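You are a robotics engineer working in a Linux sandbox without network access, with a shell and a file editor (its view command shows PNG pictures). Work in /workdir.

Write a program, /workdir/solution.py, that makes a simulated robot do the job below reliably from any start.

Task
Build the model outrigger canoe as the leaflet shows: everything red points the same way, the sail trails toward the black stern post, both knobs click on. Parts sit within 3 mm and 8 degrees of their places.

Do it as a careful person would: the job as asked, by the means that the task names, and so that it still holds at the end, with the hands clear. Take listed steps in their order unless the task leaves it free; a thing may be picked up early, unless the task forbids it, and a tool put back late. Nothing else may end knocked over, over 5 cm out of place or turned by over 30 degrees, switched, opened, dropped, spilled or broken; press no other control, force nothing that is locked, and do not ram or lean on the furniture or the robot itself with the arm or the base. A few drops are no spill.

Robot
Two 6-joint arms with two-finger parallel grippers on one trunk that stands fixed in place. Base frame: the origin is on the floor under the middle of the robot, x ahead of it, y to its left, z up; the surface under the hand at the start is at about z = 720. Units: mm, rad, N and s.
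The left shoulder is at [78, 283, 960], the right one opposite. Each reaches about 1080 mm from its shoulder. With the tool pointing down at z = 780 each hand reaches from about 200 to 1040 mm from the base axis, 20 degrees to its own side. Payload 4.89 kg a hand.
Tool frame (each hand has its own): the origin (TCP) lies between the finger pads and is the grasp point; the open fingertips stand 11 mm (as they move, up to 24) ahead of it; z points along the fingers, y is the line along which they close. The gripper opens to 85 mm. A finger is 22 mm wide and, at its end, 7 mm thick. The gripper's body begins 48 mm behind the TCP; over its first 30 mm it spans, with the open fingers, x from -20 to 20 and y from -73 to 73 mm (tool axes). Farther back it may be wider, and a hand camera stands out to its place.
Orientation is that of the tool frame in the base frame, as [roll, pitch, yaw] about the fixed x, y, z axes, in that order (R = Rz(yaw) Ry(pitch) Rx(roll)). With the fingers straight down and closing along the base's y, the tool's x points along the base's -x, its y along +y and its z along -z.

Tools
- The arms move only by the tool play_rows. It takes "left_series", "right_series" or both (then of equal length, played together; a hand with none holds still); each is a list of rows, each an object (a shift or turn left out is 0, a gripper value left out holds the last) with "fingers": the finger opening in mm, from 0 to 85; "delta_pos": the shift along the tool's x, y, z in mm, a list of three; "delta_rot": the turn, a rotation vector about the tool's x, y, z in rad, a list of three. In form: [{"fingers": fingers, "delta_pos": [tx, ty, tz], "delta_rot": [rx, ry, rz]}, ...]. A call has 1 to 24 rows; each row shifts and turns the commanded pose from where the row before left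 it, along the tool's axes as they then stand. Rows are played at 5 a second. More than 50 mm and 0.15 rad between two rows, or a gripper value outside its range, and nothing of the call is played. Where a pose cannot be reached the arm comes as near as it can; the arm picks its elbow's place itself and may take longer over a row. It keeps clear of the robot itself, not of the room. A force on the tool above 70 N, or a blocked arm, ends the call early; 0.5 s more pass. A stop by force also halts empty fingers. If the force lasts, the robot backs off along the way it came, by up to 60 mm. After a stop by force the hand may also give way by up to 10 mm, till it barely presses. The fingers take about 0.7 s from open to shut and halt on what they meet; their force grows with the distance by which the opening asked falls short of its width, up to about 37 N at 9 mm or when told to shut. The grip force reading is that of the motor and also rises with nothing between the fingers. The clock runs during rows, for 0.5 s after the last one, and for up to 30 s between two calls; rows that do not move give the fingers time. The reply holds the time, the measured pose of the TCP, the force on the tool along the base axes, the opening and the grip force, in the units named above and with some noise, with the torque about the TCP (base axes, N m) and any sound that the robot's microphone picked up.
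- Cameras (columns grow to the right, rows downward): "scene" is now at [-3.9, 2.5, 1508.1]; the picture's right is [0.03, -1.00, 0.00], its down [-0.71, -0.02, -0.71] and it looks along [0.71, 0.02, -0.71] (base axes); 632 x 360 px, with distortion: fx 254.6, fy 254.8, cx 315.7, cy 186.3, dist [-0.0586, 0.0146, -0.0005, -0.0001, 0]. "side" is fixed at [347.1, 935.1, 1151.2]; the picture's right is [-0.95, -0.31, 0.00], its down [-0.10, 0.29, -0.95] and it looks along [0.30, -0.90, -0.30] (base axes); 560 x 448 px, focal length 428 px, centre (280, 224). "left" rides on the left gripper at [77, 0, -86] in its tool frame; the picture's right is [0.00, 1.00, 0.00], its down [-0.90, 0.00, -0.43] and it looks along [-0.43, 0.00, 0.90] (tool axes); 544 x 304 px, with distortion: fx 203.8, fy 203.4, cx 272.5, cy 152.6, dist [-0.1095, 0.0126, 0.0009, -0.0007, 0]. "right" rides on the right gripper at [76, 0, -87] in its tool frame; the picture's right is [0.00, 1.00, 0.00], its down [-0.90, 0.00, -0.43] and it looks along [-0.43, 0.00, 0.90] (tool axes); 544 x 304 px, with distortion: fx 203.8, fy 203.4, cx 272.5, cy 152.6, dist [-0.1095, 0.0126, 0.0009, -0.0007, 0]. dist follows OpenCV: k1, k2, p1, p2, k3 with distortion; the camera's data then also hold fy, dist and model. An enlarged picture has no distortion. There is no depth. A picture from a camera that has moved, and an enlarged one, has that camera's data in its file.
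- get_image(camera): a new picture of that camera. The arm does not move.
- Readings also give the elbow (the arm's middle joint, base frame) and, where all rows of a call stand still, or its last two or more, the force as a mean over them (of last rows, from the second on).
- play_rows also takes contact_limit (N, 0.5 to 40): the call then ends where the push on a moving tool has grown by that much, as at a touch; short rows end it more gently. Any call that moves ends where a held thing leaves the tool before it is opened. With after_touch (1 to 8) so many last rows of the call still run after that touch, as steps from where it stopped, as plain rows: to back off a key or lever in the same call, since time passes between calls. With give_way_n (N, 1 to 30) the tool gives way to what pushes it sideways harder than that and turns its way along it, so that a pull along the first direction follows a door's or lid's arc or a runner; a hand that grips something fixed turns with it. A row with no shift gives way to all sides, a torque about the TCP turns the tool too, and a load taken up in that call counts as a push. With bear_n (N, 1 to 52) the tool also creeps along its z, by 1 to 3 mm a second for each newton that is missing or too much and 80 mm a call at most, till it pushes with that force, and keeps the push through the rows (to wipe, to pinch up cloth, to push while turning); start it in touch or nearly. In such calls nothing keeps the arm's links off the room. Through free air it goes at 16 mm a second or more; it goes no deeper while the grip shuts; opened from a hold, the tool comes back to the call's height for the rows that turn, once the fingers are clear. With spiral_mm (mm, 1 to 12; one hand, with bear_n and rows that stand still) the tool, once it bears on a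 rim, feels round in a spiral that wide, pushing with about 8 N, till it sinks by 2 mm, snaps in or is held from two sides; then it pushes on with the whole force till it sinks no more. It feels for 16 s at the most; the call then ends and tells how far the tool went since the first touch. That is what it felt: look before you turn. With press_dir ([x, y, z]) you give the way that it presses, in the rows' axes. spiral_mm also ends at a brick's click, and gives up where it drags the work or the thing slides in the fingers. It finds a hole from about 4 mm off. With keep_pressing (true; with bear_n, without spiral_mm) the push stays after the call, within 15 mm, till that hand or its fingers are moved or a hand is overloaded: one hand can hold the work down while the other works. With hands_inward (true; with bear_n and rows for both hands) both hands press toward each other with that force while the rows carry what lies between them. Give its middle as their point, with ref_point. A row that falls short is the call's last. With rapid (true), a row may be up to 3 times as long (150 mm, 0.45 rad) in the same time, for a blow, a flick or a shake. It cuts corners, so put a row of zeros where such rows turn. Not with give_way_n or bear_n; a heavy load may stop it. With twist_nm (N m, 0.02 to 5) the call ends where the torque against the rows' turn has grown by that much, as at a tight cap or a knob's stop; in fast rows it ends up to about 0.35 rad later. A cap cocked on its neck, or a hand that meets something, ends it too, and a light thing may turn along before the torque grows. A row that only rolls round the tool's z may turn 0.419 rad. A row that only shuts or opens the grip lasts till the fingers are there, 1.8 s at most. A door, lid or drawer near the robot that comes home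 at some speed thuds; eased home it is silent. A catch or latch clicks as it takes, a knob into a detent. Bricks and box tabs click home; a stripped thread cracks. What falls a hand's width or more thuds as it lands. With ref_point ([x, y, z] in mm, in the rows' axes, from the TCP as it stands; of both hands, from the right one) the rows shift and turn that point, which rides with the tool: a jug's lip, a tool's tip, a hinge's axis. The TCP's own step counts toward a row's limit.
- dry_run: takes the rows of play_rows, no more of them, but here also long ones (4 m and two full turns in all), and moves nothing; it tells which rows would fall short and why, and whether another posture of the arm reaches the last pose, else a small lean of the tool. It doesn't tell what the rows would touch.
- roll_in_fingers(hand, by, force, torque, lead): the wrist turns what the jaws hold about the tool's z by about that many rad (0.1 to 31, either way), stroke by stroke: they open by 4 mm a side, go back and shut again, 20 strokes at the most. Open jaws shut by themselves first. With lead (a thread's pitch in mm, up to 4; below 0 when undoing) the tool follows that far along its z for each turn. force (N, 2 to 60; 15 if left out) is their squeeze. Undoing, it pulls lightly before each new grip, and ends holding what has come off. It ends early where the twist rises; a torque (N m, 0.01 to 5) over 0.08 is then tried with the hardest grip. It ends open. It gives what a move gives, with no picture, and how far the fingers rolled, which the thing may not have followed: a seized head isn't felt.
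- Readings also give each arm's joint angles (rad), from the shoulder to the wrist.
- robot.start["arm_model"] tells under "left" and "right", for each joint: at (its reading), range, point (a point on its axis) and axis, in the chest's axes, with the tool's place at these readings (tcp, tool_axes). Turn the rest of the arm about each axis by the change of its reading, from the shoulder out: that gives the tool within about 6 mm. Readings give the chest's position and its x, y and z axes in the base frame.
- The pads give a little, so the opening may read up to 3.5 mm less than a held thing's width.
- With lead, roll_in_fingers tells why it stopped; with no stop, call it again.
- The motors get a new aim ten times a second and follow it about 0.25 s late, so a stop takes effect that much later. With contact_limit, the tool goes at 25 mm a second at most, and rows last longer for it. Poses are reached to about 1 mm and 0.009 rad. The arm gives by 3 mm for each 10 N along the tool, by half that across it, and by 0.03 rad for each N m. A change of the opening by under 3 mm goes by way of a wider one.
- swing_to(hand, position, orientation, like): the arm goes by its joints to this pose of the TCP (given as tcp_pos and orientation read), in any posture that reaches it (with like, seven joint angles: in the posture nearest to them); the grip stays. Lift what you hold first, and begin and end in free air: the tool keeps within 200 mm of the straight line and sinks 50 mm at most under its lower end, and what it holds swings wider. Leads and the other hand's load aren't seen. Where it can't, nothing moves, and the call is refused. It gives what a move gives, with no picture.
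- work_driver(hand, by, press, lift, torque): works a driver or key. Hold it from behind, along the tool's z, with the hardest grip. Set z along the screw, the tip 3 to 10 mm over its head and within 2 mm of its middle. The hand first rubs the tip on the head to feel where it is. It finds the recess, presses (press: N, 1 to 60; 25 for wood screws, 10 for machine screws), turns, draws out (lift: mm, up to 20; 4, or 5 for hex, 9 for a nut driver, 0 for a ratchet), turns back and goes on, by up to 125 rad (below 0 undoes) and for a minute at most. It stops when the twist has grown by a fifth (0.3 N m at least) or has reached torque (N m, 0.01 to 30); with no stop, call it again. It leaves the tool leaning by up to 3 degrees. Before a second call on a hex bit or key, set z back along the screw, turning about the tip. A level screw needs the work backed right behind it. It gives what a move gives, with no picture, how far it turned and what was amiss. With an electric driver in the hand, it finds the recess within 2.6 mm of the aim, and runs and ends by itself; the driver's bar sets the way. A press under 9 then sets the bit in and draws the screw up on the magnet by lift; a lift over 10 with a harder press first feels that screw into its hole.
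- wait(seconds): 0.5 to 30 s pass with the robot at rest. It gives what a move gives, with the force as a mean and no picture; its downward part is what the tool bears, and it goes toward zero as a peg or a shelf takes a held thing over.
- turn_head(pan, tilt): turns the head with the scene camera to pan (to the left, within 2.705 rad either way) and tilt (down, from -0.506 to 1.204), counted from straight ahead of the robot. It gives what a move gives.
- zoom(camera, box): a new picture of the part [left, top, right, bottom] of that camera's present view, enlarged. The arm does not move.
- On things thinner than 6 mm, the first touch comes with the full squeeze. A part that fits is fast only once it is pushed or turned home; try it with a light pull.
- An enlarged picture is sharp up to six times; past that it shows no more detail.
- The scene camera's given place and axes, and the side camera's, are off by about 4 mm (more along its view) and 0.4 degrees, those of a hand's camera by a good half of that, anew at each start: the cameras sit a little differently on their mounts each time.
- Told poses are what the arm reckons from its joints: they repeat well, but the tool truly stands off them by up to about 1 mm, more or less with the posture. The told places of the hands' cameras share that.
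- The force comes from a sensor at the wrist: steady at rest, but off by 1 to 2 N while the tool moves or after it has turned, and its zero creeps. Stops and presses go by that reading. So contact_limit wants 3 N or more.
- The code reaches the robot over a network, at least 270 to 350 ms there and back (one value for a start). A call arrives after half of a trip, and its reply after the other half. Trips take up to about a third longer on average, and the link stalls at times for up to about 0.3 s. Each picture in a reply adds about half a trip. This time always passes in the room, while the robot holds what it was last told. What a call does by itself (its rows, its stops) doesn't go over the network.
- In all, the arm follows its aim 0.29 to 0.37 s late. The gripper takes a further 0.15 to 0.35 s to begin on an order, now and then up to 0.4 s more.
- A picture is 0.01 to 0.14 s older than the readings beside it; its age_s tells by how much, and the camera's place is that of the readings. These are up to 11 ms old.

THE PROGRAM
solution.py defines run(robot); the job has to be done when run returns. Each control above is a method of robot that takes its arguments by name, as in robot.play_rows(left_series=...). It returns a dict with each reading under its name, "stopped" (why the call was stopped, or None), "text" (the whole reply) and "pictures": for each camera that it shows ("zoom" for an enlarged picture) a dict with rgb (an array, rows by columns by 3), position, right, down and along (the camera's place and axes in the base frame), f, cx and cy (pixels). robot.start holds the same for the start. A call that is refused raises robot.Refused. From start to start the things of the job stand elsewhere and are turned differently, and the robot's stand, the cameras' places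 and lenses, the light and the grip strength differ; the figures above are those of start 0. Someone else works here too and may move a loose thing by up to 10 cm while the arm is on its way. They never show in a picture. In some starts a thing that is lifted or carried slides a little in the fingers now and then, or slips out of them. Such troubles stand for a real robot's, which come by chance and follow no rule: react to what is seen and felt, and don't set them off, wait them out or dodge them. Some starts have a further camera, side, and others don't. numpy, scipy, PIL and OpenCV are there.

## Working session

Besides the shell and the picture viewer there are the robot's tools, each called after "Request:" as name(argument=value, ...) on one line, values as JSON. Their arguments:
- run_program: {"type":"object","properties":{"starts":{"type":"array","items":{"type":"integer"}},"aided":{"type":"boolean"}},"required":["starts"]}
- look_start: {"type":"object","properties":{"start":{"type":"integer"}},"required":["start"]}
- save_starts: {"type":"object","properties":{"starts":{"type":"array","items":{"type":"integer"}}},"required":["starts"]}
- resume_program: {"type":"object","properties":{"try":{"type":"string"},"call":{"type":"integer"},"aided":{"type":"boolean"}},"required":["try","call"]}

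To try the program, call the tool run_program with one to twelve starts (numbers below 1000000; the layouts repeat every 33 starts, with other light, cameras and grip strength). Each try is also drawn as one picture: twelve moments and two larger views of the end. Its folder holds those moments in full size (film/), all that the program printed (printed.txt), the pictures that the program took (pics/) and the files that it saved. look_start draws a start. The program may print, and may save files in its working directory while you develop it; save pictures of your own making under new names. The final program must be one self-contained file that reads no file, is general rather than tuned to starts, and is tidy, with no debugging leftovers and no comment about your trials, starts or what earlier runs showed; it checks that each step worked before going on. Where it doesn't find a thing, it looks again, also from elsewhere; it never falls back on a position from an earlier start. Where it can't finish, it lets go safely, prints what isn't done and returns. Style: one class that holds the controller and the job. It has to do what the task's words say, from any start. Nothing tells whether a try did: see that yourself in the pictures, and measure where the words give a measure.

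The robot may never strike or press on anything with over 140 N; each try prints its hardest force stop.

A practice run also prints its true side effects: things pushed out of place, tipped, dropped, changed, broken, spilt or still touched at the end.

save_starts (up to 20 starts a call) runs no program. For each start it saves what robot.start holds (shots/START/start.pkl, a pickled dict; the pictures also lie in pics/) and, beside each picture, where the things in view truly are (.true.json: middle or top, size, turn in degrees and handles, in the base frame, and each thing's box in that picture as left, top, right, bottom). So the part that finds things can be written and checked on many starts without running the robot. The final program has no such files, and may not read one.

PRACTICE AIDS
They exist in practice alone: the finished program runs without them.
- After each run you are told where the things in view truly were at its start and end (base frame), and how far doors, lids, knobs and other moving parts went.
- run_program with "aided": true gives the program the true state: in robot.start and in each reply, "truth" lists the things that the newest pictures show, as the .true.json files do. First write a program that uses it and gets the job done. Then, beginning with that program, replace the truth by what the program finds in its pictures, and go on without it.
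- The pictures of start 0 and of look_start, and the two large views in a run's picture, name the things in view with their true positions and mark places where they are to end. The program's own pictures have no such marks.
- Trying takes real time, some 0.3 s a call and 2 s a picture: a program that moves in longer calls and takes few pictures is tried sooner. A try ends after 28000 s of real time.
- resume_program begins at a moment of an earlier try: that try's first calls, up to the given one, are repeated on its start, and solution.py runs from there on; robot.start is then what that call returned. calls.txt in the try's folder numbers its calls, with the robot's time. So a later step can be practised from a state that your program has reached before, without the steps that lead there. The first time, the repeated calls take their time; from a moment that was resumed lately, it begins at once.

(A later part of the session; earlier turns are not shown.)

```bash
cd /workdir && cat dev/dbg.py dev/build.py dev/t_job.py dev/off.py dev/ed.py; ls
```

```text
# ================= debugging aids (development builds only)
import pickle, time, os, traceback
cv2.setNumThreads(1)
np.set_printoptions(suppress=True, precision=1, linewidth=200)
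NAMES = {'outrigger float': 'float', 'boom knob': 'knob', 'canoe seat': 'seat', 'canoe hull': 'hull', 'parts block': 'block', 'plug rack': 'rack'}
LOG = None
def log(*a):
    global LOG
    LOG = LOG or open('log.txt', 'w')
    print(*a, file=LOG, flush=True)

class Proxy:
    def __init__(s, robot):
        s.r, s.start, s.Refused, s.n = robot, robot.start, robot.Refused, 0
        s.truth = robot.start.get('truth') or []; s.truth0 = s.truth; s.t = 0; s.pic = None
    def __getattr__(s, name):
        def call(**kw):
            if s.t > 1900: raise KeyboardInterrupt
            r = getattr(s.r, name)(**kw); s.n += 1
            s.t = r.get('time_s', s.t)
            if r.get('pictures'):
                s.pic = list(r['pictures'].values())[0]
                s.truth = r.get('truth') or []
            if r.get('stopped') and 'as much as was asked' not in r['stopped']: log(f'  [{s.n}] stopped:', r['stopped'])
            for k in r:
                if 'sound' in k or 'heard' in k or 'went' in k or 'microphone' in k: log(f'  [{s.n}]', k, r[k])
            if 'reach' in r.get('text', ''): log(f'  [{s.n}] TEXT', r['text'][:300])
            with open('texts.txt', 'a') as f: print(f'--- {s.n} {name}', {k: v for k, v in kw.items() if 'series' not in k}, '\n' + r.get('text', ''), file=f)
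            return r
        return call

class Debug(CanoeBuilder):
    def __init__(self, robot):
        super().__init__(Proxy(robot)); os.makedirs('v', exist_ok=True)
    def world(self):
        pack = lambda p: p and {k: (v.name if k == 'kind' else v) for k, v in vars(p).items()}
        return dict(state={k: v for k, v in self.state.items() if k != 'pictures'}, aim=dict(self.aim), mount=dict(self.mount), trim=self.trim, table=self.table, extra=dict(upset=dict(self.upset), trail=list(self.trail), heard=self.heard),
                    fixtures=dict(self.fixtures), loose=[pack(p) for p in self.loose], built={k: pack(p) for k, p in self.built.items()}, held=pack(self.held),
                    lenses={c: {k: (v if k != 'rgb' else v.shape) for k, v in l.items()} for c, l in self.lenses.items()})
    def look(self, camera, *a):
        view = super().look(camera, *a)
        view.n = self.robot.n
        pic = {k: v for k, v in self.robot.pic.items() if k != 'rgb'}
        pickle.dump(dict(camera=camera, pic=pic, pose=view.pose, world=self.world(), truth=self.robot.truth, truth0=self.robot.truth0,
                         stack=[f.name for f in traceback.extract_stack()[-6:-1]]), open(f'v/{view.n:03d}.pkl', 'wb'))
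        return view
    def error(self, name, shape, pose, truth):
        c = apply(pose, middle_of(shape))
        d = [c - t['centre'] for t in truth if NAMES.get(t['name'], t['name']) == name]
        return min(d, key=norm) if d else None
    def report(self, tag, truth=None):
        truth = truth or self.robot.truth0
        log(f'[{self.robot.n}] t={self.robot.t:.0f} cpu={time.process_time():.0f}', tag, 'missing', self.missing())
        for name, pose in self.fixtures.items():
            log('   ', name, pose[:3, 3], np.degrees(turn_of(pose)), 'err', self.error(name, FIXTURES[name], pose, truth))
        for p in self.loose:
            log('   ', p.kind.name, apply(p.pose, middle_of(p.kind.shape)), 'up', p.pose[2, :3], 'b %.2f' % p.belief, 'err', self.error(p.kind.name, p.kind.shape, p.pose, truth))
    def at(self): return f'[{self.robot.n} t={self.robot.t:.0f} c={time.process_time():.0f}]'
    def diff(self, a, b, ref=None):
        "b relative to a: shift and turn in the hull's axes (or ref's)"
        R = (self.fixtures['hull'] if ref is None else ref)[:3, :3]
        return ('%s %s°' % ((np.round(R.T @ (b[:3, 3] - a[:3, 3]), 1) + 0).tolist(), (np.round(np.degrees(R.T @ turn_of(b @ inv(a))), 1) + 0).tolist())).replace(', ', ',')
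    def force(self, hand): return np.round(self.fixtures['hull'][:3, :3].T @ self.state[hand + '_contact_force'], 1).tolist()
    def pick(self, route):
        p = route.part
        log(self.at(), 'PICK', p.kind.name, route.hand, 'cost %.1f' % route.cost, route.change and route.change.__name__, 'w', route.width, 'tilt %.0f' % np.degrees(np.arccos(min(1, -route.tool[2, 2]))),
            'at', apply(p.pose, middle_of(p.kind.shape)), 'b %.2f' % p.belief, 'err', self.error(p.kind.name, p.kind.shape, p.pose, self.robot.truth))
        super().pick(route)
    def grasp(self, hand, kind, tool, grip, width):
        h = super().grasp(hand, kind, tool, grip, width)
        log(self.at(), '  grasped', hand, 'w', self.opening(hand), 'miss', self.diff(tool, self.tool(hand)), 'F', self.force(hand))
        return h
    def measure_grip(self, view):
        a = self.held_pose(); f = super().measure_grip(view); k = self.held.kind
        log(self.at(), ' hand', self.diff(a, self.held_pose(), self.tool(self.held.hand)), 's%.2f' % f.support, 'w', self.opening(self.held.hand), 'err0', self.error(k.name, k.shape, a, self.robot.truth), 'err', self.error(k.name, k.shape, self.held_pose(), self.robot.truth), self.tt(k.name, a), self.note)
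        self.note = ''
        return f
    def tt(self, name, pose):
        T = [t for t in self.robot.truth if NAMES.get(t['name'], t['name']) == name]
        t = min(T, key=lambda t: norm(pose[:3, 3] - t['centre']), default=None)
        return t and 'yaw %d tilt %d' % (t['yaw'], t['tilt'])
    note = ''
    def measure_place(self, view, number):
        a = self.place_of(number); p = super().measure_place(view, number)
        self.note = '| hull %s s%.2f' % (self.diff(a, p).split(' ')[0], self.last.support)
        return p
    def trace_peck(self, place): log('      off', self.diff(place, self.held_pose()), 'F', self.force(self.held.hand))
    def trace_verify(self, view, number, f, place):
        p = self.built[number]
        log(self.at(), '  VERIFY', self.is_home(view, f.pose, place), self.diff(place, f.pose), 'b %.2f seen %.2f' % (f.belief, f.seen), 'goal-truth', self.error(p.kind.name, p.kind.shape, p.pose, self.robot.truth), self.tt(p.kind.name, p.pose), self.note)
    def trace_trouble(self, t): log(self.at(), 'TROUBLE', t, [f.name for f in traceback.extract_tb(t.__traceback__)][1:])
    def inspect(self, point, *a):
        super().inspect(point, *a); log(self.at(), 'inspected', np.round(point), 'missing', self.missing())
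    def checkpoint(self, n):
        pickle.dump(self.world(), open(f'v/at{self.robot.n}.w', 'wb')); log(self.at(), 'STEP', n, STEPS[n][0])
    def resume(self, path):
        w = pickle.load(open(path, 'rb'))
        unpack = lambda p: p and SimpleNamespace(**{k: (KINDS[v] if k == 'kind' else v) for k, v in p.items()})
        for k in ('aim', 'mount', 'trim', 'table', 'fixtures'): setattr(self, k, w[k])
        self.loose = [unpack(p) for p in w['loose']]; self.built = {k: unpack(p) for k, p in w['built'].items()}; self.held = unpack(w['held'])
        self.lenses = {c: {k: (np.zeros(v, np.uint8) if k == 'rgb' else v) for k, v in l.items()} for c, l in w['lenses'].items()}
        self.state = w['state']; vars(self).update(w.get('extra', {}))
    def trace_fixture(self, name, fits): log('    fixture', name, ['%.2f' % f.support for f in fits])
    def trace_mast(self, f, foot): log('      mast', self.diff(foot @ frame(Z * 105), f.pose @ frame(Z * 105)), 's%.2f' % f.support, 'err', self.error('mast', SHAPES['mast'], f.pose, self.robot.truth), 'across s%.2f' % self.last.support)
    def trace_recognise(self, kind, results): self.results = sorted(results, key=lambda r: -r[0])
    def examine(self, kind, place, part=None):
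        self.seen_truth = []; super().examine(kind, place, part); m, P = self.results[0]
        self.robot.truth = self.seen_truth
        log(self.at(), 'EXAMINED', kind.name, 'close' if part else 'wide', np.round(place), 'merits', ['%.2f' % r[0] for r in self.results[:1] + self.results[-1:]], 'at', apply(P, middle_of(kind.shape)), 'up', P[2, :3], 'flat' if self.settle(kind, P) is not P else '',
            'err', self.error(kind.name, kind.shape, P, self.seen_truth), self.tt(kind.name, P))
    seen_truth = []
    def make_view(self, *a):
        self.seen_truth = self.seen_truth[-200:] + list(self.robot.truth); return super().make_view(*a)
"python3 dev/build.py [extra.py ...]  -> solution.py (no argument: the clean program, hooks stripped)"
import glob,sys,re
src=''.join(open(f).read() for f in sorted(glob.glob('/workdir/src/*.py')))
if len(sys.argv)==1: src=re.sub(r'^ *self\.(trace_\w+\(.*|last = found)\n','',src,flags=re.M)
for f in sys.argv[1:]: src+='\n\n'+open(f).read()
compile(src,'solution.py','exec')
open('/workdir/solution.py','w').write(src)
print(len(src.splitlines()),'lines')
TRIES = 5
class Job(Debug):
    def prepare(self):
        super().prepare(); self.report('prepared'); log('table', self.table)
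    def attempt(self, n):
        self.checkpoint(n); return super().attempt(n)
    def look_round(self):
        super().look_round()
        if self.built or self.upset: self.report('looked round', self.robot.truth)
    def click_on(self, *a):
        log(self.at(), 'CLICK_ON'); super().click_on(*a)
    def lay_aside(self):
        log(self.at(), 'LAY_ASIDE'); super().lay_aside()
    def review(self):
        log(self.at(), 'REVIEW'); super().review(); log(self.at(), 'REVIEWED', sorted(self.built))
def run(robot):
    try: Job(robot).work()
    except KeyboardInterrupt: print('TIME CAP')
    except Exception:
        log(traceback.format_exc()); print('CRASHED')
"offline helpers: load the fragments as class Builder"
import glob,pickle,sys,time,os
sys.path.insert(0,'/workdir/dev')
from mont import mont
_src=''.join(open(f).read() for f in sorted(glob.glob('/workdir/src/*.py')))
if 'class CanoeBuilder' not in _src: _src=open('/workdir/src/00_head.py').read()+'class CanoeBuilder:\n'+''.join(open(f).read() for f in sorted(glob.glob('/workdir/src/2*.py')))
open('/tmp/_all.py','w').write(_src); exec(compile(_src,'/tmp/_all.py','exec'))
np.set_printoptions(suppress=True,precision=2,linewidth=200)
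def bare():
    b=CanoeBuilder.__new__(CanoeBuilder); b.random=np.random.default_rng(0); return b
def told(p): return axes_frame(p['position'],np.array(p['down']),np.array(p['along']))
NAMES={'outrigger float':'float','boom knob':'knob','canoe seat':'seat'}
def true_pose(t):
    n=NAMES.get(t['name'],t['name']); sh={'canoe hull':HULL,'parts block':BLOCK,'leaflet':LEAFLET,'plug rack':RACK}.get(n) or SHAPES.get(n)
    if sh is None: return n,None,[]
    R=frame(t['centre'],Z*np.radians(t['yaw'])); m=frame(-middle_of(sh))
    if t['tilt']>60: return n,sh,[R@frame(turn=a*np.pi/2)@m for a in (X,-X,Y)]
    return n,sh,[R@frame(turn=Y*np.radians(t['tilt'])*(-1 if n=='sail' else 1))@m]
def draw(b,view,items,scale=2,crop=True,size=None,text=None):
    im=cv2.resize((view.level[:,:,::-1]**.8*255).astype(np.uint8),None,fx=scale,fy=scale,interpolation=cv2.INTER_CUBIC); A=[]
    for k,(sh,T) in enumerate(items):
        px=b.outline(view,sh,T,items[:k]+items[k+1:])[1]; px=np.rint((px+.5)*scale-.5).astype(int); A.append(px)
        im[px[:,1],px[:,0]]=(0,255,0) if k==0 else (255,128,0)
    if crop and len(A[0]):
        lo=np.maximum(A[0].min(0)-25,0); hi=A[0].max(0)+25; im=im[lo[1]:hi[1],lo[0]:hi[0]].copy()
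    if size:
        k=min(size[0]/im.shape[1],size[1]/im.shape[0])
        if abs(k-1)>.15 and scale==2: return draw(b,view,items,min(2*k,6)*1.001,crop,size,text)
        im=im[:size[1],:size[0]].copy()
    if text: cv2.putText(im,text,(2,12),0,.42,(0,0,0),3); cv2.putText(im,text,(2,12),0,.42,(0,255,255),1)
    return im

def unpack(p):
    if p is None: return None
    return SimpleNamespace(**{k:(KINDS[v] if k=='kind' else v) for k,v in p.items()})
def restore(w):
    b=bare()
    for k in ('state','aim','mount','trim','table','fixtures'): setattr(b,k,w[k])
    b.loose=[unpack(p) for p in w['loose']]; b.built={k:unpack(p) for k,p in w['built'].items()}; b.held=unpack(w['held'])
    b.lenses={c:{k:(np.zeros(v,np.uint8) if k=='rgb' else v) for k,v in l.items()} for c,l in w['lenses'].items()}
    for k,v in w.get('extra',{}).items(): setattr(b,k,v)
    return b
def load(run,n):
    "-> builder (as before that view was used), view, record"
    run=run if '/' in run else glob.glob(f'/workdir/runs/{run}')[0]
    d=pickle.load(open(f'{run}/v/{n:03d}.pkl','rb')); b=restore(d['world'])
    L=sorted(int(os.path.basename(f)[:-4]) for f in glob.glob(run+'/v/*.pkl'))
    pic=dict(d['pic'],rgb=cv2.imread(sorted(glob.glob(run+'/pics/*_zoom.png'),key=lambda f:int(os.path.basename(f).split('_')[0]))[-len(L):][L.index(n)])[:,:,::-1].copy())
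    v=b.make_view(pic,d['pose'],[])
    for hand in SIDE:
        if hand==d['camera'] or (b.held and b.held.hand==hand): v.blinds.append((finger_shape(b.opening(hand)),b.tool(hand)))
    return b,v,d
def views(run):
    run=glob.glob(f'/workdir/runs/{run}')[0]
    return [int(os.path.basename(f)[:-4]) for f in sorted(glob.glob(run+'/v/*.pkl'))]
def show(b,v,scale=1.5,text=None):
    im=cv2.resize((v.level[:,:,::-1]**.8*255).astype(np.uint8),None,fx=scale,fy=scale,interpolation=cv2.INTER_CUBIC)
    for p in [*b.loose,*b.built.values()]:
        px=b.outline(v,p.kind.shape,p.pose,[])[1]; px=np.rint((px+.5)*scale-.5).astype(int)
        if len(px):
            im[px[:,1],px[:,0]]=(0,255,0)
            if p in [q for q in b.loose if q is p]:
                for c,t in (((0,0,0),3),((0,255,255),1)): cv2.putText(im,'%s %.2f'%(p.kind.name[:5],p.belief),tuple(int(a) for a in px.min(0)-(5,3)),0,.36,c,t)
    for n,T in b.fixtures.items():
        px=b.outline(v,FIXTURES[n],T,[])[1]; px=np.rint((px+.5)*scale-.5).astype(int); im[px[:,1],px[:,0]]=(255,128,0)
    if text:
        for c,t in (((0,0,0),3),((255,255,255),1)): cv2.putText(im,text,(2,12),0,.42,c,t)
    return im
_load=load
def load(run,n):
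    "old runs: rebuild the rigid camera mount"
    b,v,d=_load(run,n)
    if isinstance(b.trim,dict):
        for m in views(run)[7:9]:
            if m<n:
                c,w,e=_load(run,m); h=e['camera']; b.mount=dict(b.mount); b.mount[h]=inv(c.tool(h))@c.told_pose(e['pic'])@b.trim[h]
        if d['camera'] in SIDE: v.pose=b.tool(d['camera'])@b.mount[d['camera']]
        b.trim=b.trim['scene']
        for k,p in b.built.items(): p.pose=b.place_of(k)
    return b,v,d
def dd(a,b_,R=None):
    R=(a if R is None else R)[:3,:3]
    return '%s %s°'%(np.round(R.T@(b_[:3,3]-a[:3,3]),1).tolist(),np.round(np.degrees(R.T@turn_of(b_@inv(a))),1).tolist())
def at_truth(kind,pose,d):
    c=apply(pose,middle_of(kind.shape))
    e=min([np.array(t['centre'])-c for t in d['truth'] if NAMES.get(t['name'],t['name'])==kind.name],key=norm)
    return frame(e)@pose
def rectify(b,v,P,xs,zs,y=0,k=6,gain=1,gamma=.5,shape=None,step=10):
    "picture laid on the plane y of pose P; x right, z up"
    gx,gz=np.meshgrid(np.arange(xs[0]*k,xs[1]*k)/k,np.arange(zs[1]*k,zs[0]*k,-1)/k)
    px=b.project(v,apply(P,np.stack([gx,0*gx+y,gz],2))).astype(np.float32)
    im=(np.clip(cv2.remap(v.level,px,None,cv2.INTER_CUBIC)*gain,0,1)[:,:,::-1]**gamma*255).astype(np.uint8).copy()
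    for x in range(int(np.ceil(xs[0]/step))*step,xs[1],step):
        im[::4,(x-xs[0])*k]=(0,255,255); cv2.putText(im,str(x),((x-xs[0])*k+1,10),0,.33,(0,255,255),1)
    for z in range(int(np.floor(zs[0]/step))*step+step,zs[1],step):
        im[(zs[1]-z)*k,::4]=(0,255,255); cv2.putText(im,str(z),(0,(zs[1]-z)*k-1),0,.33,(0,255,255),1)
    if shape:
        q=b.outline(v,shape,P,[])[1]; eye=apply(inv(P),v.pose[:3,3]); r=b.rays(v,q)@P[:3,:3]; p=eye+r*((y-eye[1])/r[:,1:2])
        for a in p: cv2.circle(im,(int((a[0]-xs[0])*k),int((zs[1]-a[2])*k)),0,(0,0,255))
    return im
import re,glob
def _which(test):
    fs=[f for f in sorted(glob.glob('/workdir/src/*.py')) if test(open(f).read())]; assert len(fs)==1,fs; return fs[0]
def sub(a,b,f=None):
    f=f or _which(lambda s:a in s); s=open(f).read(); assert s.count(a)==1,(f,a,s.count(a)); open(f,'w').write(s.replace(a,b))
def method(name,new,f=None):
    pat=r'^    def %s\(.*?(?=^    (?:def |@|# ---)|^\ndef |\Z)'%name
    f=f or _which(lambda s:re.search(pat,s,re.S|re.M)); s=open(f).read(); m=re.search(pat,s,re.S|re.M)
    new=new.strip('\n')
    open(f,'w').write(s[:m.start()]+(new+('\n\n' if m.end()<len(s) else '\n') if new else '')+s[m.end():])
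data
dev
pics
runs
shots
solution.py
src
start0
```

```bash
cd /workdir && cat src/21_find.py; ls runs | tail -8
```

```text
    @staticmethod
    def told_pose(picture):
        return axes_frame(picture["position"], np.array(picture["down"]), np.array(picture["along"]))

    def look(self, camera, points, margin=1.15, detail=2.8):
        """An enlarged view from this camera that takes in these points, at up to detail pixels a mm."""
        lens = self.lenses[camera]
        pose = self.tool(camera) @ self.mount[camera] if camera in SIDE else self.told_pose(lens) @ self.trim
        local = apply(inv(pose), points)
        flat = np.clip(local[:, :2] / np.maximum(local[:, 2:], 10), (-1.2, -0.8), (1.2, 0.8))
        (k1, k2), square = lens.get("dist", (0, 0))[:2], (flat ** 2).sum(1, keepdims=True)
        pixels = flat * (1 + k1 * square + k2 * square ** 2) * lens["f"] + (lens["cx"], lens["cy"])
        size = np.array(lens["rgb"].shape[1::-1])
        share = max(*np.ptp(pixels, axis=0) / size * margin, lens["f"] / norm(local.mean(0)) / detail)
        half = size / 2 * np.clip(share, 1 / 6, 0.85)
        middle = np.clip((pixels.min(0) + pixels.max(0)) / 2, half, size - half)
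        reply = self.robot.zoom(camera=camera, box=np.r_[middle - half, middle + half].round(1).tolist())
        blinds = [(finger_shape(self.opening(hand)), self.tool(hand)) for hand in SIDE
                  if hand == camera or (self.held and hand == self.held.hand)]
        return self.make_view(reply["pictures"]["zoom"], pose, blinds)

    def calibrate(self, hand):
        """Finds how the hand's camera truly sits, from its view of the fingers."""
        self.travel(hand, axes_frame((470, 220 * SIDE[hand], self.table + 270), Y, np.array([-0.5, 0, -1])))
        for width, needed in ((80, 0.65), (60, 0.6), (70, 0.5)):
            self.set_fingers(hand, width)
            fingers, tool = finger_shape(self.opening(hand)), self.tool(hand)
            view = self.look(hand, apply(tool, corners_of(fingers[:2])), 1.15, 6)
            view.blinds = []
            for play in (5, 3, 2):
                fits = [self.fit([view], fingers[:2], tool, [play] * 3 + [0.002] * 3, [(fingers[2:], tool)],
                                 view.pose) for _ in range(3)]
                found = max(fits, key=lambda found: found.support)
                tool = found.pose
            if found.support > needed:
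                self.mount[hand] = inv(tool) @ view.pose
                return
        raise RuntimeError(f"the {hand} camera does not show the fingers")

    # ------------------------------------------------------------ finding things

    def votes(self, view):
        """How much each pixel looks pale, red, brown and dark, against the table around it."""
        if view.votes is None:
            shrink = np.clip(0.25 / self.detail_of(view), 0.03, 0.6)
            small = cv2.resize(view.tint, None, fx=shrink, fy=shrink, interpolation=cv2.INTER_AREA)
            pixels = (np.argwhere(np.ones(small.shape[:2]))[:, ::-1] + 0.5) / shrink
            slab = self.trace(view, pixels, self.bodies())[1] == DARK
            light = small.reshape(-1, 3) - np.outer(slab, TINT[DARK] * X)
            light = light[light[:, 0] >= np.percentile(light[:, 0], 80) - 1.5]
            usual = np.r_[np.median(light[:, 0]), np.percentile(light[:, 1:], 35, axis=0)]
            plain = (abs(small - usual)[..., 1:] < (0.45, 0.25)).all(2) & (small[..., 0] > usual[0] - 1.1)
            plain = cv2.morphologyEx(plain.astype(np.uint8), cv2.MORPH_OPEN, np.ones((11, 11))) > 0
            nearest = ndimage.distance_transform_edt(~plain, return_distances=False, return_indices=True)
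            gain = np.array([40, 120, 120], np.float32)
            ground = np.clip(small[tuple(nearest)] * gain + 128, 0, 255).astype(np.uint8)
            ground = cv2.medianBlur(np.pad(ground, ((12, 12), (12, 12), (0, 0)), "symmetric"), 25)[12:-12, 12:-12]
            ground = cv2.resize((ground - np.float32(127.5)) / gain, tuple(view.size))
            ground[..., 0] = np.maximum(ground[..., 0], usual[0] - 0.3)
            light, yellow, red = cv2.split(cv2.GaussianBlur(view.tint - ground, (0, 0), 0.8))
            ruddy, scarlet = ramp(red - 0.3 * yellow, 0.12, 0.22), ramp(red - 0.4 * yellow, 0.62, 0.85)
            pale = ramp(yellow, 0.09, 0.22) * (1 - ruddy)
            view.votes = cv2.merge([pale, scarlet, ruddy - scarlet, ramp(-light, 0.6, 1.2) * (1 - ruddy - pale)])
        return view.votes

    def cover(self, view, shape, pose):
        """Pixels spread over a shape as this view shows it, their depths and colours, and its area."""
        drawn = self.project(view, apply(pose, corners_of(shape)))
        pixels = np.stack(np.meshgrid(*np.linspace(drawn.min(0), drawn.max(0), 40).T), 2).reshape(-1, 2)
        depth, colour, _ = self.trace(view, pixels, [(shape, pose)])
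        own = colour != TABLE
        area = np.prod(np.ptp(drawn, axis=0) / 39 / view.f) * (depth[own] ** 2).sum()
        return pixels[own], depth[own], colour[own], area

    def propose(self, view, shape, pose, turns, place, known=False):
        """Turns and slides a shape over a place, to where the colours suit it; (merit, pose), best first."""
        votes = self.votes(view)
        if view.known is not known:
            view.known = known
            view.merits = 1.2 * votes + 0.6 * votes[..., :3].sum(2, keepdims=True) + 0.3 * votes[..., 3:] - 0.8
            view.merits[known] = view.merits[[0, -1]] = view.merits[:, [0, -1]] = -0.05
        pixels, depth, colour, area = self.cover(view, shape, pose)
        few = self.random.permutation(len(pixels))[:int(700 / np.sqrt(len(turns) + 8))]
        points = view.pose[:3, 3] + self.rays(view, pixels[few]) * depth[few, None]
        pivot, layers = frame(apply(pose, middle_of(shape))), np.minimum(colour[few], DARK) - 1
        target, results = self.project(view, place), [(0.0, pose)]
        for turn in turns if len(few) else ():
            change = pivot @ frame(turn=Z * turn) @ inv(pivot)
            turned = apply(change, points)
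            drawn = self.project(view, turned)
            columns, rows = (np.clip(along + (aim + 0.5 - along[:, None]), 0, size - 1).astype(int)
                             for along, aim, size in zip(drawn.T, target, view.size))
            merits = view.merits[rows, columns, layers].mean(1)
            anchor = turned[merits.argmax()]
            shift = self.on_level(view, target, anchor[2])[0] - anchor
            results.append((merits.max() * area, frame(shift) @ change @ pose))
        return sorted(results, key=lambda result: -result[0])

    def check(self, view, shape, pose, spread, others, pivot=None):
        """Fits a shape, and adds how much of it is in sight and how well edges and colours agree."""
        found = self.fit([view], shape, pose, spread, others, pivot)
        found.seen, found.belief = 0.0, 0.0
        pixels, depth, colour, _ = self.cover(view, shape, found.pose)
        shown = (((pixels > 0) & (pixels < view.size - 1)).all(1)
                 & (self.trace(view, pixels, [*others, *view.blinds])[0] > depth - 1))
        if found.count and shown.any():
            column, row = np.rint(pixels[shown]).astype(int).T
            votes, colour = self.votes(view)[row, column], colour[shown]
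            agreement = min(1.0, 0.3 + 1.4 * votes[np.arange(len(votes)), np.minimum(colour, DARK) - 1].mean())
            if (colour == RED).sum() > 3:
                agreement *= min(1.0, 0.5 + 1.5 * votes[colour == RED, 1:3].sum(1).mean())
            agreement *= max(0.5, 1 - 4 * (votes[:, 1] * (colour == PALE)).mean())
            found.seen, found.belief = shown.mean(), found.support * agreement
        return found

    def check_lying(self, view, kind, pose, others):
        """Checks a part on its support; the float also end for end."""
        middle, spread = frame(apply(pose, middle_of(kind.shape))), (2.5, 2.5, 0.3, 0.008, 0.008, 0.05)
        fits = [self.check(view, kind.shape, middle @ spin @ inv(middle) @ pose, spread, others)
                for spin in spins(2 if kind.name == "float" else 1)]
        return max(fits, key=lambda found: found.belief)

    def is_vacant(self, kind, pose):
        """Whether nothing known stands where this part would."""
        balls = part_balls(kind.name)
        cores = apply(pose, np.r_[balls[:, :3], [middle_of(kind.shape)]])[:, None]
        inside = gap_to_bodies(cores, [2], self.bodies(), np.ones(len(cores))) < 0
        return inside.mean() < 0.35 and not inside[-1]

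    def ground_under(self, point):
        """The height of the table, stand or block under a point."""
        for name, slab in (("hull", HULL[1]), ("block", BLOCK[0])):
            if name in self.fixtures:
                local = apply(inv(self.fixtures[name]), point)[:2]
                if (local > slab.low[:2]).all() and (local < slab.high[:2]).all():
                    return self.table + slab.high[2]
        return self.table

    def blobs(self, view, mask, least):
        """The thickest places of the patches in a mask that cover over least mm2, largest first."""
        count, labels, stats, _ = cv2.connectedComponentsWithStats(mask.astype(np.uint8))
        thickness = cv2.distanceTransform(np.pad(mask, 1).astype(np.uint8), cv2.DIST_L2, 3)[1:-1, 1:-1]
        cores = np.reshape(ndimage.maximum_position(thickness, labels, range(count)), (-1, 2))[1:, ::-1]
        places = self.on_level(view, cores, self.table + 12)
        areas = stats[1:, 4] * (norm(places - view.pose[:3, 3], axis=1) / view.f) ** 2
        return [places[i] for i in np.argsort(-areas) if areas[i] > least]

    def explained(self, view):
        """The pixels that show a known thing or lie outside the work area."""
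        rows, columns = np.mgrid[1:view.size[1]:3, 1:view.size[0]:3]
        pixels = np.c_[columns.ravel(), rows.ravel()].astype(float)
        colour = self.trace(view, pixels, self.bodies() + self.keep_out() + view.blinds)[1]
        spots = apply(inv(self.fixtures["hull"]), self.on_level(view, pixels, self.table))[:, :2]
        outside = ((spots < WORK_AREA[0]) | (spots > WORK_AREA[1])).any(1)
        mask = (outside | (colour != TABLE)).reshape(rows.shape).astype(np.uint8)
        bare = (~outside & (colour == DARK)).reshape(rows.shape).astype(np.uint8)
        return [cv2.resize(layer, tuple(view.size)) for layer in (mask - bare, mask)]

    def discover(self, view, names):
        """Adds parts of these kinds for the coloured patches that nothing known accounts for."""
        votes, tried, masks = self.votes(view), [], None
        brush = np.ones((2 * int(1.5 * self.detail_of(view)) + 3,) * 2, np.uint8)
        coloured, dark = (cv2.morphologyEx((layer > 0.5).astype(np.uint8), cv2.MORPH_OPEN, brush[1:-1, 1:-1]) > 0
                          for layer in (votes[..., :3].sum(2), votes[..., 3] * ("stern post" in names)))
        for _ in range(14):
            masks = masks or [cv2.dilate(mask, brush) > 0 for mask in self.explained(view)]
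            places = [place for place in self.blobs(view, (coloured & ~masks[0]) | (dark & ~masks[1]), 50)
                      if all(norm(place - other) > 8 for other in tried)]
            if not places:
                return
            tried.append(places[0])
            part = self.identify(view, names, places[0], masks[0] | (dark & masks[1]))
            if part:
                self.loose.append(part)
                masks = None

    def identify(self, view, names, place, known):
        """The part of one of these kinds that lies at a place, if any fits."""
        ground, guesses = frame((*place[:2], self.ground_under(place))), []
        for kind in (KINDS[name] for name in names):
            count = 24 + int(np.ptp(corners_of(kind.shape), axis=0).max() / 6)
            for number, rest in enumerate(kind.rests):
                turns = headings(kind, rest, count)
                usual = number < kind.usual
                for _, pose in self.propose(view, kind.shape, ground @ rest, turns, place, known)[:min(len(turns), 3)]:
                    merit, pose = self.propose(view, kind.shape, pose, np.array([-2, 0, 2]) / count, place, known)[0]
                    guesses.append((merit * (1 if usual else 0.8), kind, pose, usual))
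        guesses.sort(key=lambda guess: -guess[0])
        best, part, tried = 0, None, []
        for merit, kind, pose, usual in guesses:
            if merit > max(0.6 * guesses[0][0], 40) and tried.count(kind.name) < 3:
                tried.append(kind.name)
                found = self.check_lying(view, kind, pose, self.bodies())
                if found.belief > max(0.45, best / merit) and found.seen > 0.6 and self.is_vacant(kind, found.pose):
                    best = found.belief * merit
                    part = sighting(kind, found.pose, found.belief * found.seen, usual and kind.name not in self.upset)
        return part

    def missing(self):
        """The kinds of which fewer parts are known for sure than the kit has."""
        sure = [part for part in self.loose if part.belief > SURE]
        known = [part.kind.name for part in (*sure, *self.built.values(), self.held) if part]
        return [name for name, kind in KINDS.items() if known.count(name) < kind.count]

    def forget(self, part):
        self.loose = [other for other in self.loose if other is not part]

    def observe(self, view, target=None):
        """Brings what is known about the things in this view up to date; of a target more is asked."""
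        for name, pose in list(self.fixtures.items()):
            if name != "hull":
                found = self.fit([view], FIXTURES[name], pose, (3, 3, 0.1, 1e-3, 1e-3, 0.01), self.bodies(name))
                if found.support > 0.5 and found.count > 120:
                    self.fixtures[name] = found.pose
        doubtful = []
        for part in sorted(self.loose, key=lambda part: part.belief):
            found = self.check_lying(view, part.kind, part.pose, self.bodies(part))
            if found.seen > 0.45 and found.belief > 0.36:
                faded = part is target and found.belief < 0.7 * part.belief
                part.pose, part.belief = found.pose, max(part.belief, found.belief * found.seen)
                if found.seen > 0.75 and (faded or part.belief < SURE + 0.05):
                    self.forget(part)
                    doubtful.append(part)
            elif found.seen > 0.45 and (part is target or found.belief < 0.3):
                self.forget(part)
        for name, place in IN_BLOCK:
            if "block" in self.fixtures and name in self.missing():
                found = self.check_lying(view, KINDS[name], self.fixtures["block"] @ place, self.bodies())
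                if found.seen > 0.6 and found.belief > 0.36 and self.is_vacant(KINDS[name], frame(Z * 6) @ found.pose):
                    self.loose.append(sighting(KINDS[name], found.pose, found.belief + 0.1, plain=True))
        built = [part.kind.name for part in self.built.values()]
        alike = [name for name in ("float", "boom", "seat", "strut", "knob", "prow board")
                 if built.count(name) < KINDS[name].count]
        self.discover(view, sorted({*alike, *self.missing()}))
        self.loose += [part for part in doubtful if self.is_vacant(part.kind, frame(Z * 3) @ part.pose)]

    def guess_fixture(self, view, shape, colour):
        """The likeliest poses of a large thing, going by the patches of its colour."""
        mask = cv2.morphologyEx((colour > 0.5).astype(np.uint8), cv2.MORPH_OPEN, np.ones((7, 7), np.uint8))
        guesses = []
        for place in [place for place in self.blobs(view, mask, 1500) if 400 < place[0] < 1200][:6]:
            pose = frame((*place[:2], self.table)) @ frame(-middle_of(shape) * (1, 1, 0))
            for _, pose in self.propose(view, shape, pose, np.arange(36) * np.pi / 18, place)[:3]:
                for _ in range(2):
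                    merit, pose = self.propose(view, shape, pose, (-0.06, 0, 0.06), place)[0]
                guesses.append((merit, pose))
        return [pose for _, pose in sorted(guesses, key=lambda guess: -guess[0])[:8]]

    def confirm_fixture(self, view, name, shape, poses):
        """Fits a large thing's edges from these poses, and keeps the best fit if it is a clear one."""
        for play, keep in ((14, 4), (10, 2), (4, 1)):
            fits = [self.fit([view], shape, pose, (play, play, 0.1, 1e-3, 1e-3, play / 200), self.bodies(name))
                    for pose in poses if self.in_picture(view, apply(pose, corners_of(shape))).mean() > 0.7]
            fits.sort(key=lambda found: -found.support)
            poses = [found.pose for found in fits[:keep]]
        self.trace_fixture(name, fits)
        if not fits or fits[0].support < CLEAR_FIT[name]:
            return False
        self.move_fixture(name, poses[0])
        return True

    def find_fixture(self, view, name):
        """Looks for a large thing where it last was and where colours suggest, then all over its side."""
        shape, votes = FIXTURES[name], self.votes(view)
        poses = [self.fixtures[name]] if name in self.fixtures else []
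        if name == "hull":
            return self.confirm_fixture(view, name, shape, poses + self.guess_fixture(
                view, shape, votes[..., 1:3].sum(2)))
        if name == "block" and not poses:
            shape = BLOCK + [solid(piece.colour, apply(place, piece.points))
                             for kind, place in IN_BLOCK[:3] for piece in SHAPES[kind]]
            poses = self.guess_fixture(view, shape, votes[..., 1:].sum(2))
        spots = product(*map(range, *BESIDE[name], (40, 40)), [0])
        return "hull" in self.fixtures and (self.confirm_fixture(view, name, shape, poses) or self.confirm_fixture(
            view, name, FIXTURES[name], [self.fixtures["hull"] @ frame(spot) for spot in spots]))

    def move_fixture(self, name, pose):
        if name == "hull":
            for part in self.built.values():
                part.pose = pose @ inv(self.fixtures[name]) @ part.pose
        self.fixtures[name] = pose

    def overview(self):
        """Finds the hull, the parts block, the leaflet and the rack with the head's camera."""
        for hand in SIDE:
            self.park(hand)
        unseen = list(FIXTURES)
        field = [(600, 600, self.table), (600, -650, self.table), (1100, 0, self.table + 250)]
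        for pan in (0.0, 0.25, -0.25, 0.05):
            if unseen:
                self.state = self.robot.turn_head(pan=pan, tilt=0.8)
                self.lenses["scene"] = self.robot.get_image(camera="scene")["pictures"]["scene"]
                view = self.look("scene", apply(frame(turn=Z * pan), field), 1.0)
                unseen = [name for name in unseen if not self.find_fixture(view, name)]
        for name in ("hull", "block", "leaflet"):
            if name not in self.fixtures:
                raise RuntimeError(f"the {name} is not to be seen")

    def look_round(self):
        self.overview()
        self.survey()

    def survey(self):
        """Looks the whole table over with the head's camera."""
        for ys, x in product(((-130, 400), (-400, -60)), (-280, 30, 340)):
            corners = list(product((x - 260, x + 260), ys, [0]))
            self.observe(self.look("scene", apply(self.fixtures["hull"], corners), 1.0))
        if "sail" in self.missing() and step_of("mast") in self.built:
            self.find_on_peg([self.view_canoe()], KINDS["sail"], self.place_of(step_of("sail")))

    def peer(self, point, distance, without=None, earlier=()):
        """Brings a hand's camera to a clear view of a point, unlike the earlier views; tells which hand."""
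        ways = [(0, 0), *product((0.25, 0.5, 0.75, 1.0), np.arange(12) * np.pi / 6)]
        slants = np.array([slant for slant, _ in ways])
        outward = np.array([(np.sin(s) * np.cos(a), np.sin(s) * np.sin(a), np.cos(s)) for s, a in ways])
        near_gap, far_gap = (gap_to_bodies(point + outward[:, None] * steps[:, None], np.ones(len(steps)),
                                           self.bodies(without), np.full(len(ways), float(ROOMY)))
                             for steps in (np.arange(10, 30, 4), np.arange(30, distance, 8)))
        cameras = np.array([axes_frame(point + way * distance * far, Y, -way) @ spin @ frame(turn=X * -0.12)
                            for way in outward for far in (1, 1.4) for spin in spins(12)])
        alike = sum(outward @ unit(view.pose[:3, 3] - point) > 0.8 for view in earlier)
        demerits = (np.repeat(4 * slants + 8 * (near_gap < 0) + 0.5 * (ROOMY - far_gap) + 10 * alike, 24)
                    + np.tile(np.repeat((0, 2), 12), len(ways)))
        choices = []
        for hand in SIDE:
            tools = cameras @ inv(self.mount[hand])
            joints, good = joints_for(hand, tools)
            good[good] = self.room(hand, joints[good], self.load_balls(hand)) >= ROOMY
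            effort = 0.6 * norm((joints - self.joints(hand)) * JOINT_COST, axis=1)
            effort += norm(point - arm_root(hand)) / 50 + self.random.uniform(0, 0.5, len(tools))
            choices += [(demerits[i] + effort[i], hand, tools[i]) for i in np.flatnonzero(good)]
        if not choices:
            raise RuntimeError("no camera can be brought to look there")
        _, hand, tool = min(choices, key=lambda choice: choice[0])
        self.park(OTHER[hand])
        self.travel(hand, tool)
        return hand

    def inspect(self, point, radius):
        """Takes a close look at the table around a point."""
        hand = self.peer(point, 110 + radius)
        self.observe(self.look(hand, ring(point, radius), 1.0))

    def measure_hull(self):
        """Measures the hull from close by, and corrects the head's camera and its findings by that."""
        for _ in range(3):
            rough = self.fixtures["hull"]
            hand = self.peer(apply(rough, (0, -45, DECK)), 230)
            view = self.look(hand, apply(rough, corners_of(HULL)), 1.05)
            found = self.check(view, HULL, rough, (8, 8, 0.1, 1e-4, 1e-4, 0.02), self.bodies("hull"))
            if found.belief > 0.4:
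                break
        else:
            raise RuntimeError("the hull cannot be measured")
        head = self.told_pose(self.lenses["scene"])
        before, self.fixtures["hull"] = head @ self.trim, found.pose
        self.trim = inv(head) @ found.pose @ inv(rough) @ before
        view = self.view_canoe()
        self.trim = inv(head) @ view.pose
        for _, pose in self.bodies("hull"):
            pixel = self.project(view, apply(view.pose @ inv(before), pose[:3, 3]))
            pose[:3, 3] = self.on_level(view, pixel, pose[2, 3])[0]

    def measure_table(self, hand):
        """Finds the table's height by a light touch of the fingertips at a free spot."""
        tip = fingertip(0) - 0.7
        tool = axes_frame(self.free_spots()[0] + Z * tip, Y, -Z)
        self.set_fingers(hand, 0)
        self.travel(hand, frame(Z * 60) @ tool)
        self.glide(hand, frame(Z * 12) @ tool)
        if not self.feel(hand, frame(Z * -15) @ tool, 1.0, 4):
            raise RuntimeError("the table is not where it is seen")
        rise = self.tool(hand)[2, 3] - tip - self.table
        self.table += rise
        self.fixtures = {name: frame(Z * rise) @ pose for name, pose in self.fixtures.items()}
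        for part in self.loose:
            part.pose = frame(Z * rise) @ part.pose
        self.glide(hand, frame(Z * 60) @ tool)

    def search(self, names):
        """Looks for parts with the hands' cameras, first where the head's camera cannot see."""
        spots = apply(self.fixtures["hull"], list(product(*map(range, *WORK_AREA, (30, 30)), [8])))
        eye = np.array(self.lenses["scene"]["position"])
        sight = spots[:, None] + unit(eye - spots)[:, None] * np.arange(0, 380, 8)[:, None]
        hidden = gap_to_bodies(sight, np.full(sight.shape[1], 8), self.bodies(), np.ones(len(spots))) < 0
        taken = gap_to_bodies(sight[:, :1], [7], [(LEAFLET, self.fixtures["leaflet"])], np.ones(len(spots))) < 0
        promise = np.where(hidden, 1.0, 0.03) * ~taken
        promise[[self.ground_under(spot) > self.table for spot in spots]] *= 0.2
        for part in self.loose:
            if part.belief <= SURE:
                promise[norm(spots - part.pose[:3, 3], axis=1) < 90] += 4 if part.kind.name in names else 1
        near = cdist(spots, spots) < 110
        while set(names) & set(self.missing()) and (near @ promise).max() > 0.25:
            best = (near @ promise * ~taken).argmax()
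            promise[near[best]] = 0
            self.succeeds(self.inspect, spots[best], 130)
            for name in names:
                self.resolve_doubts(name)
023_start21
023_start26
023_start31
023_start59
023_start64
023_start97
024_start31
025_start31
```

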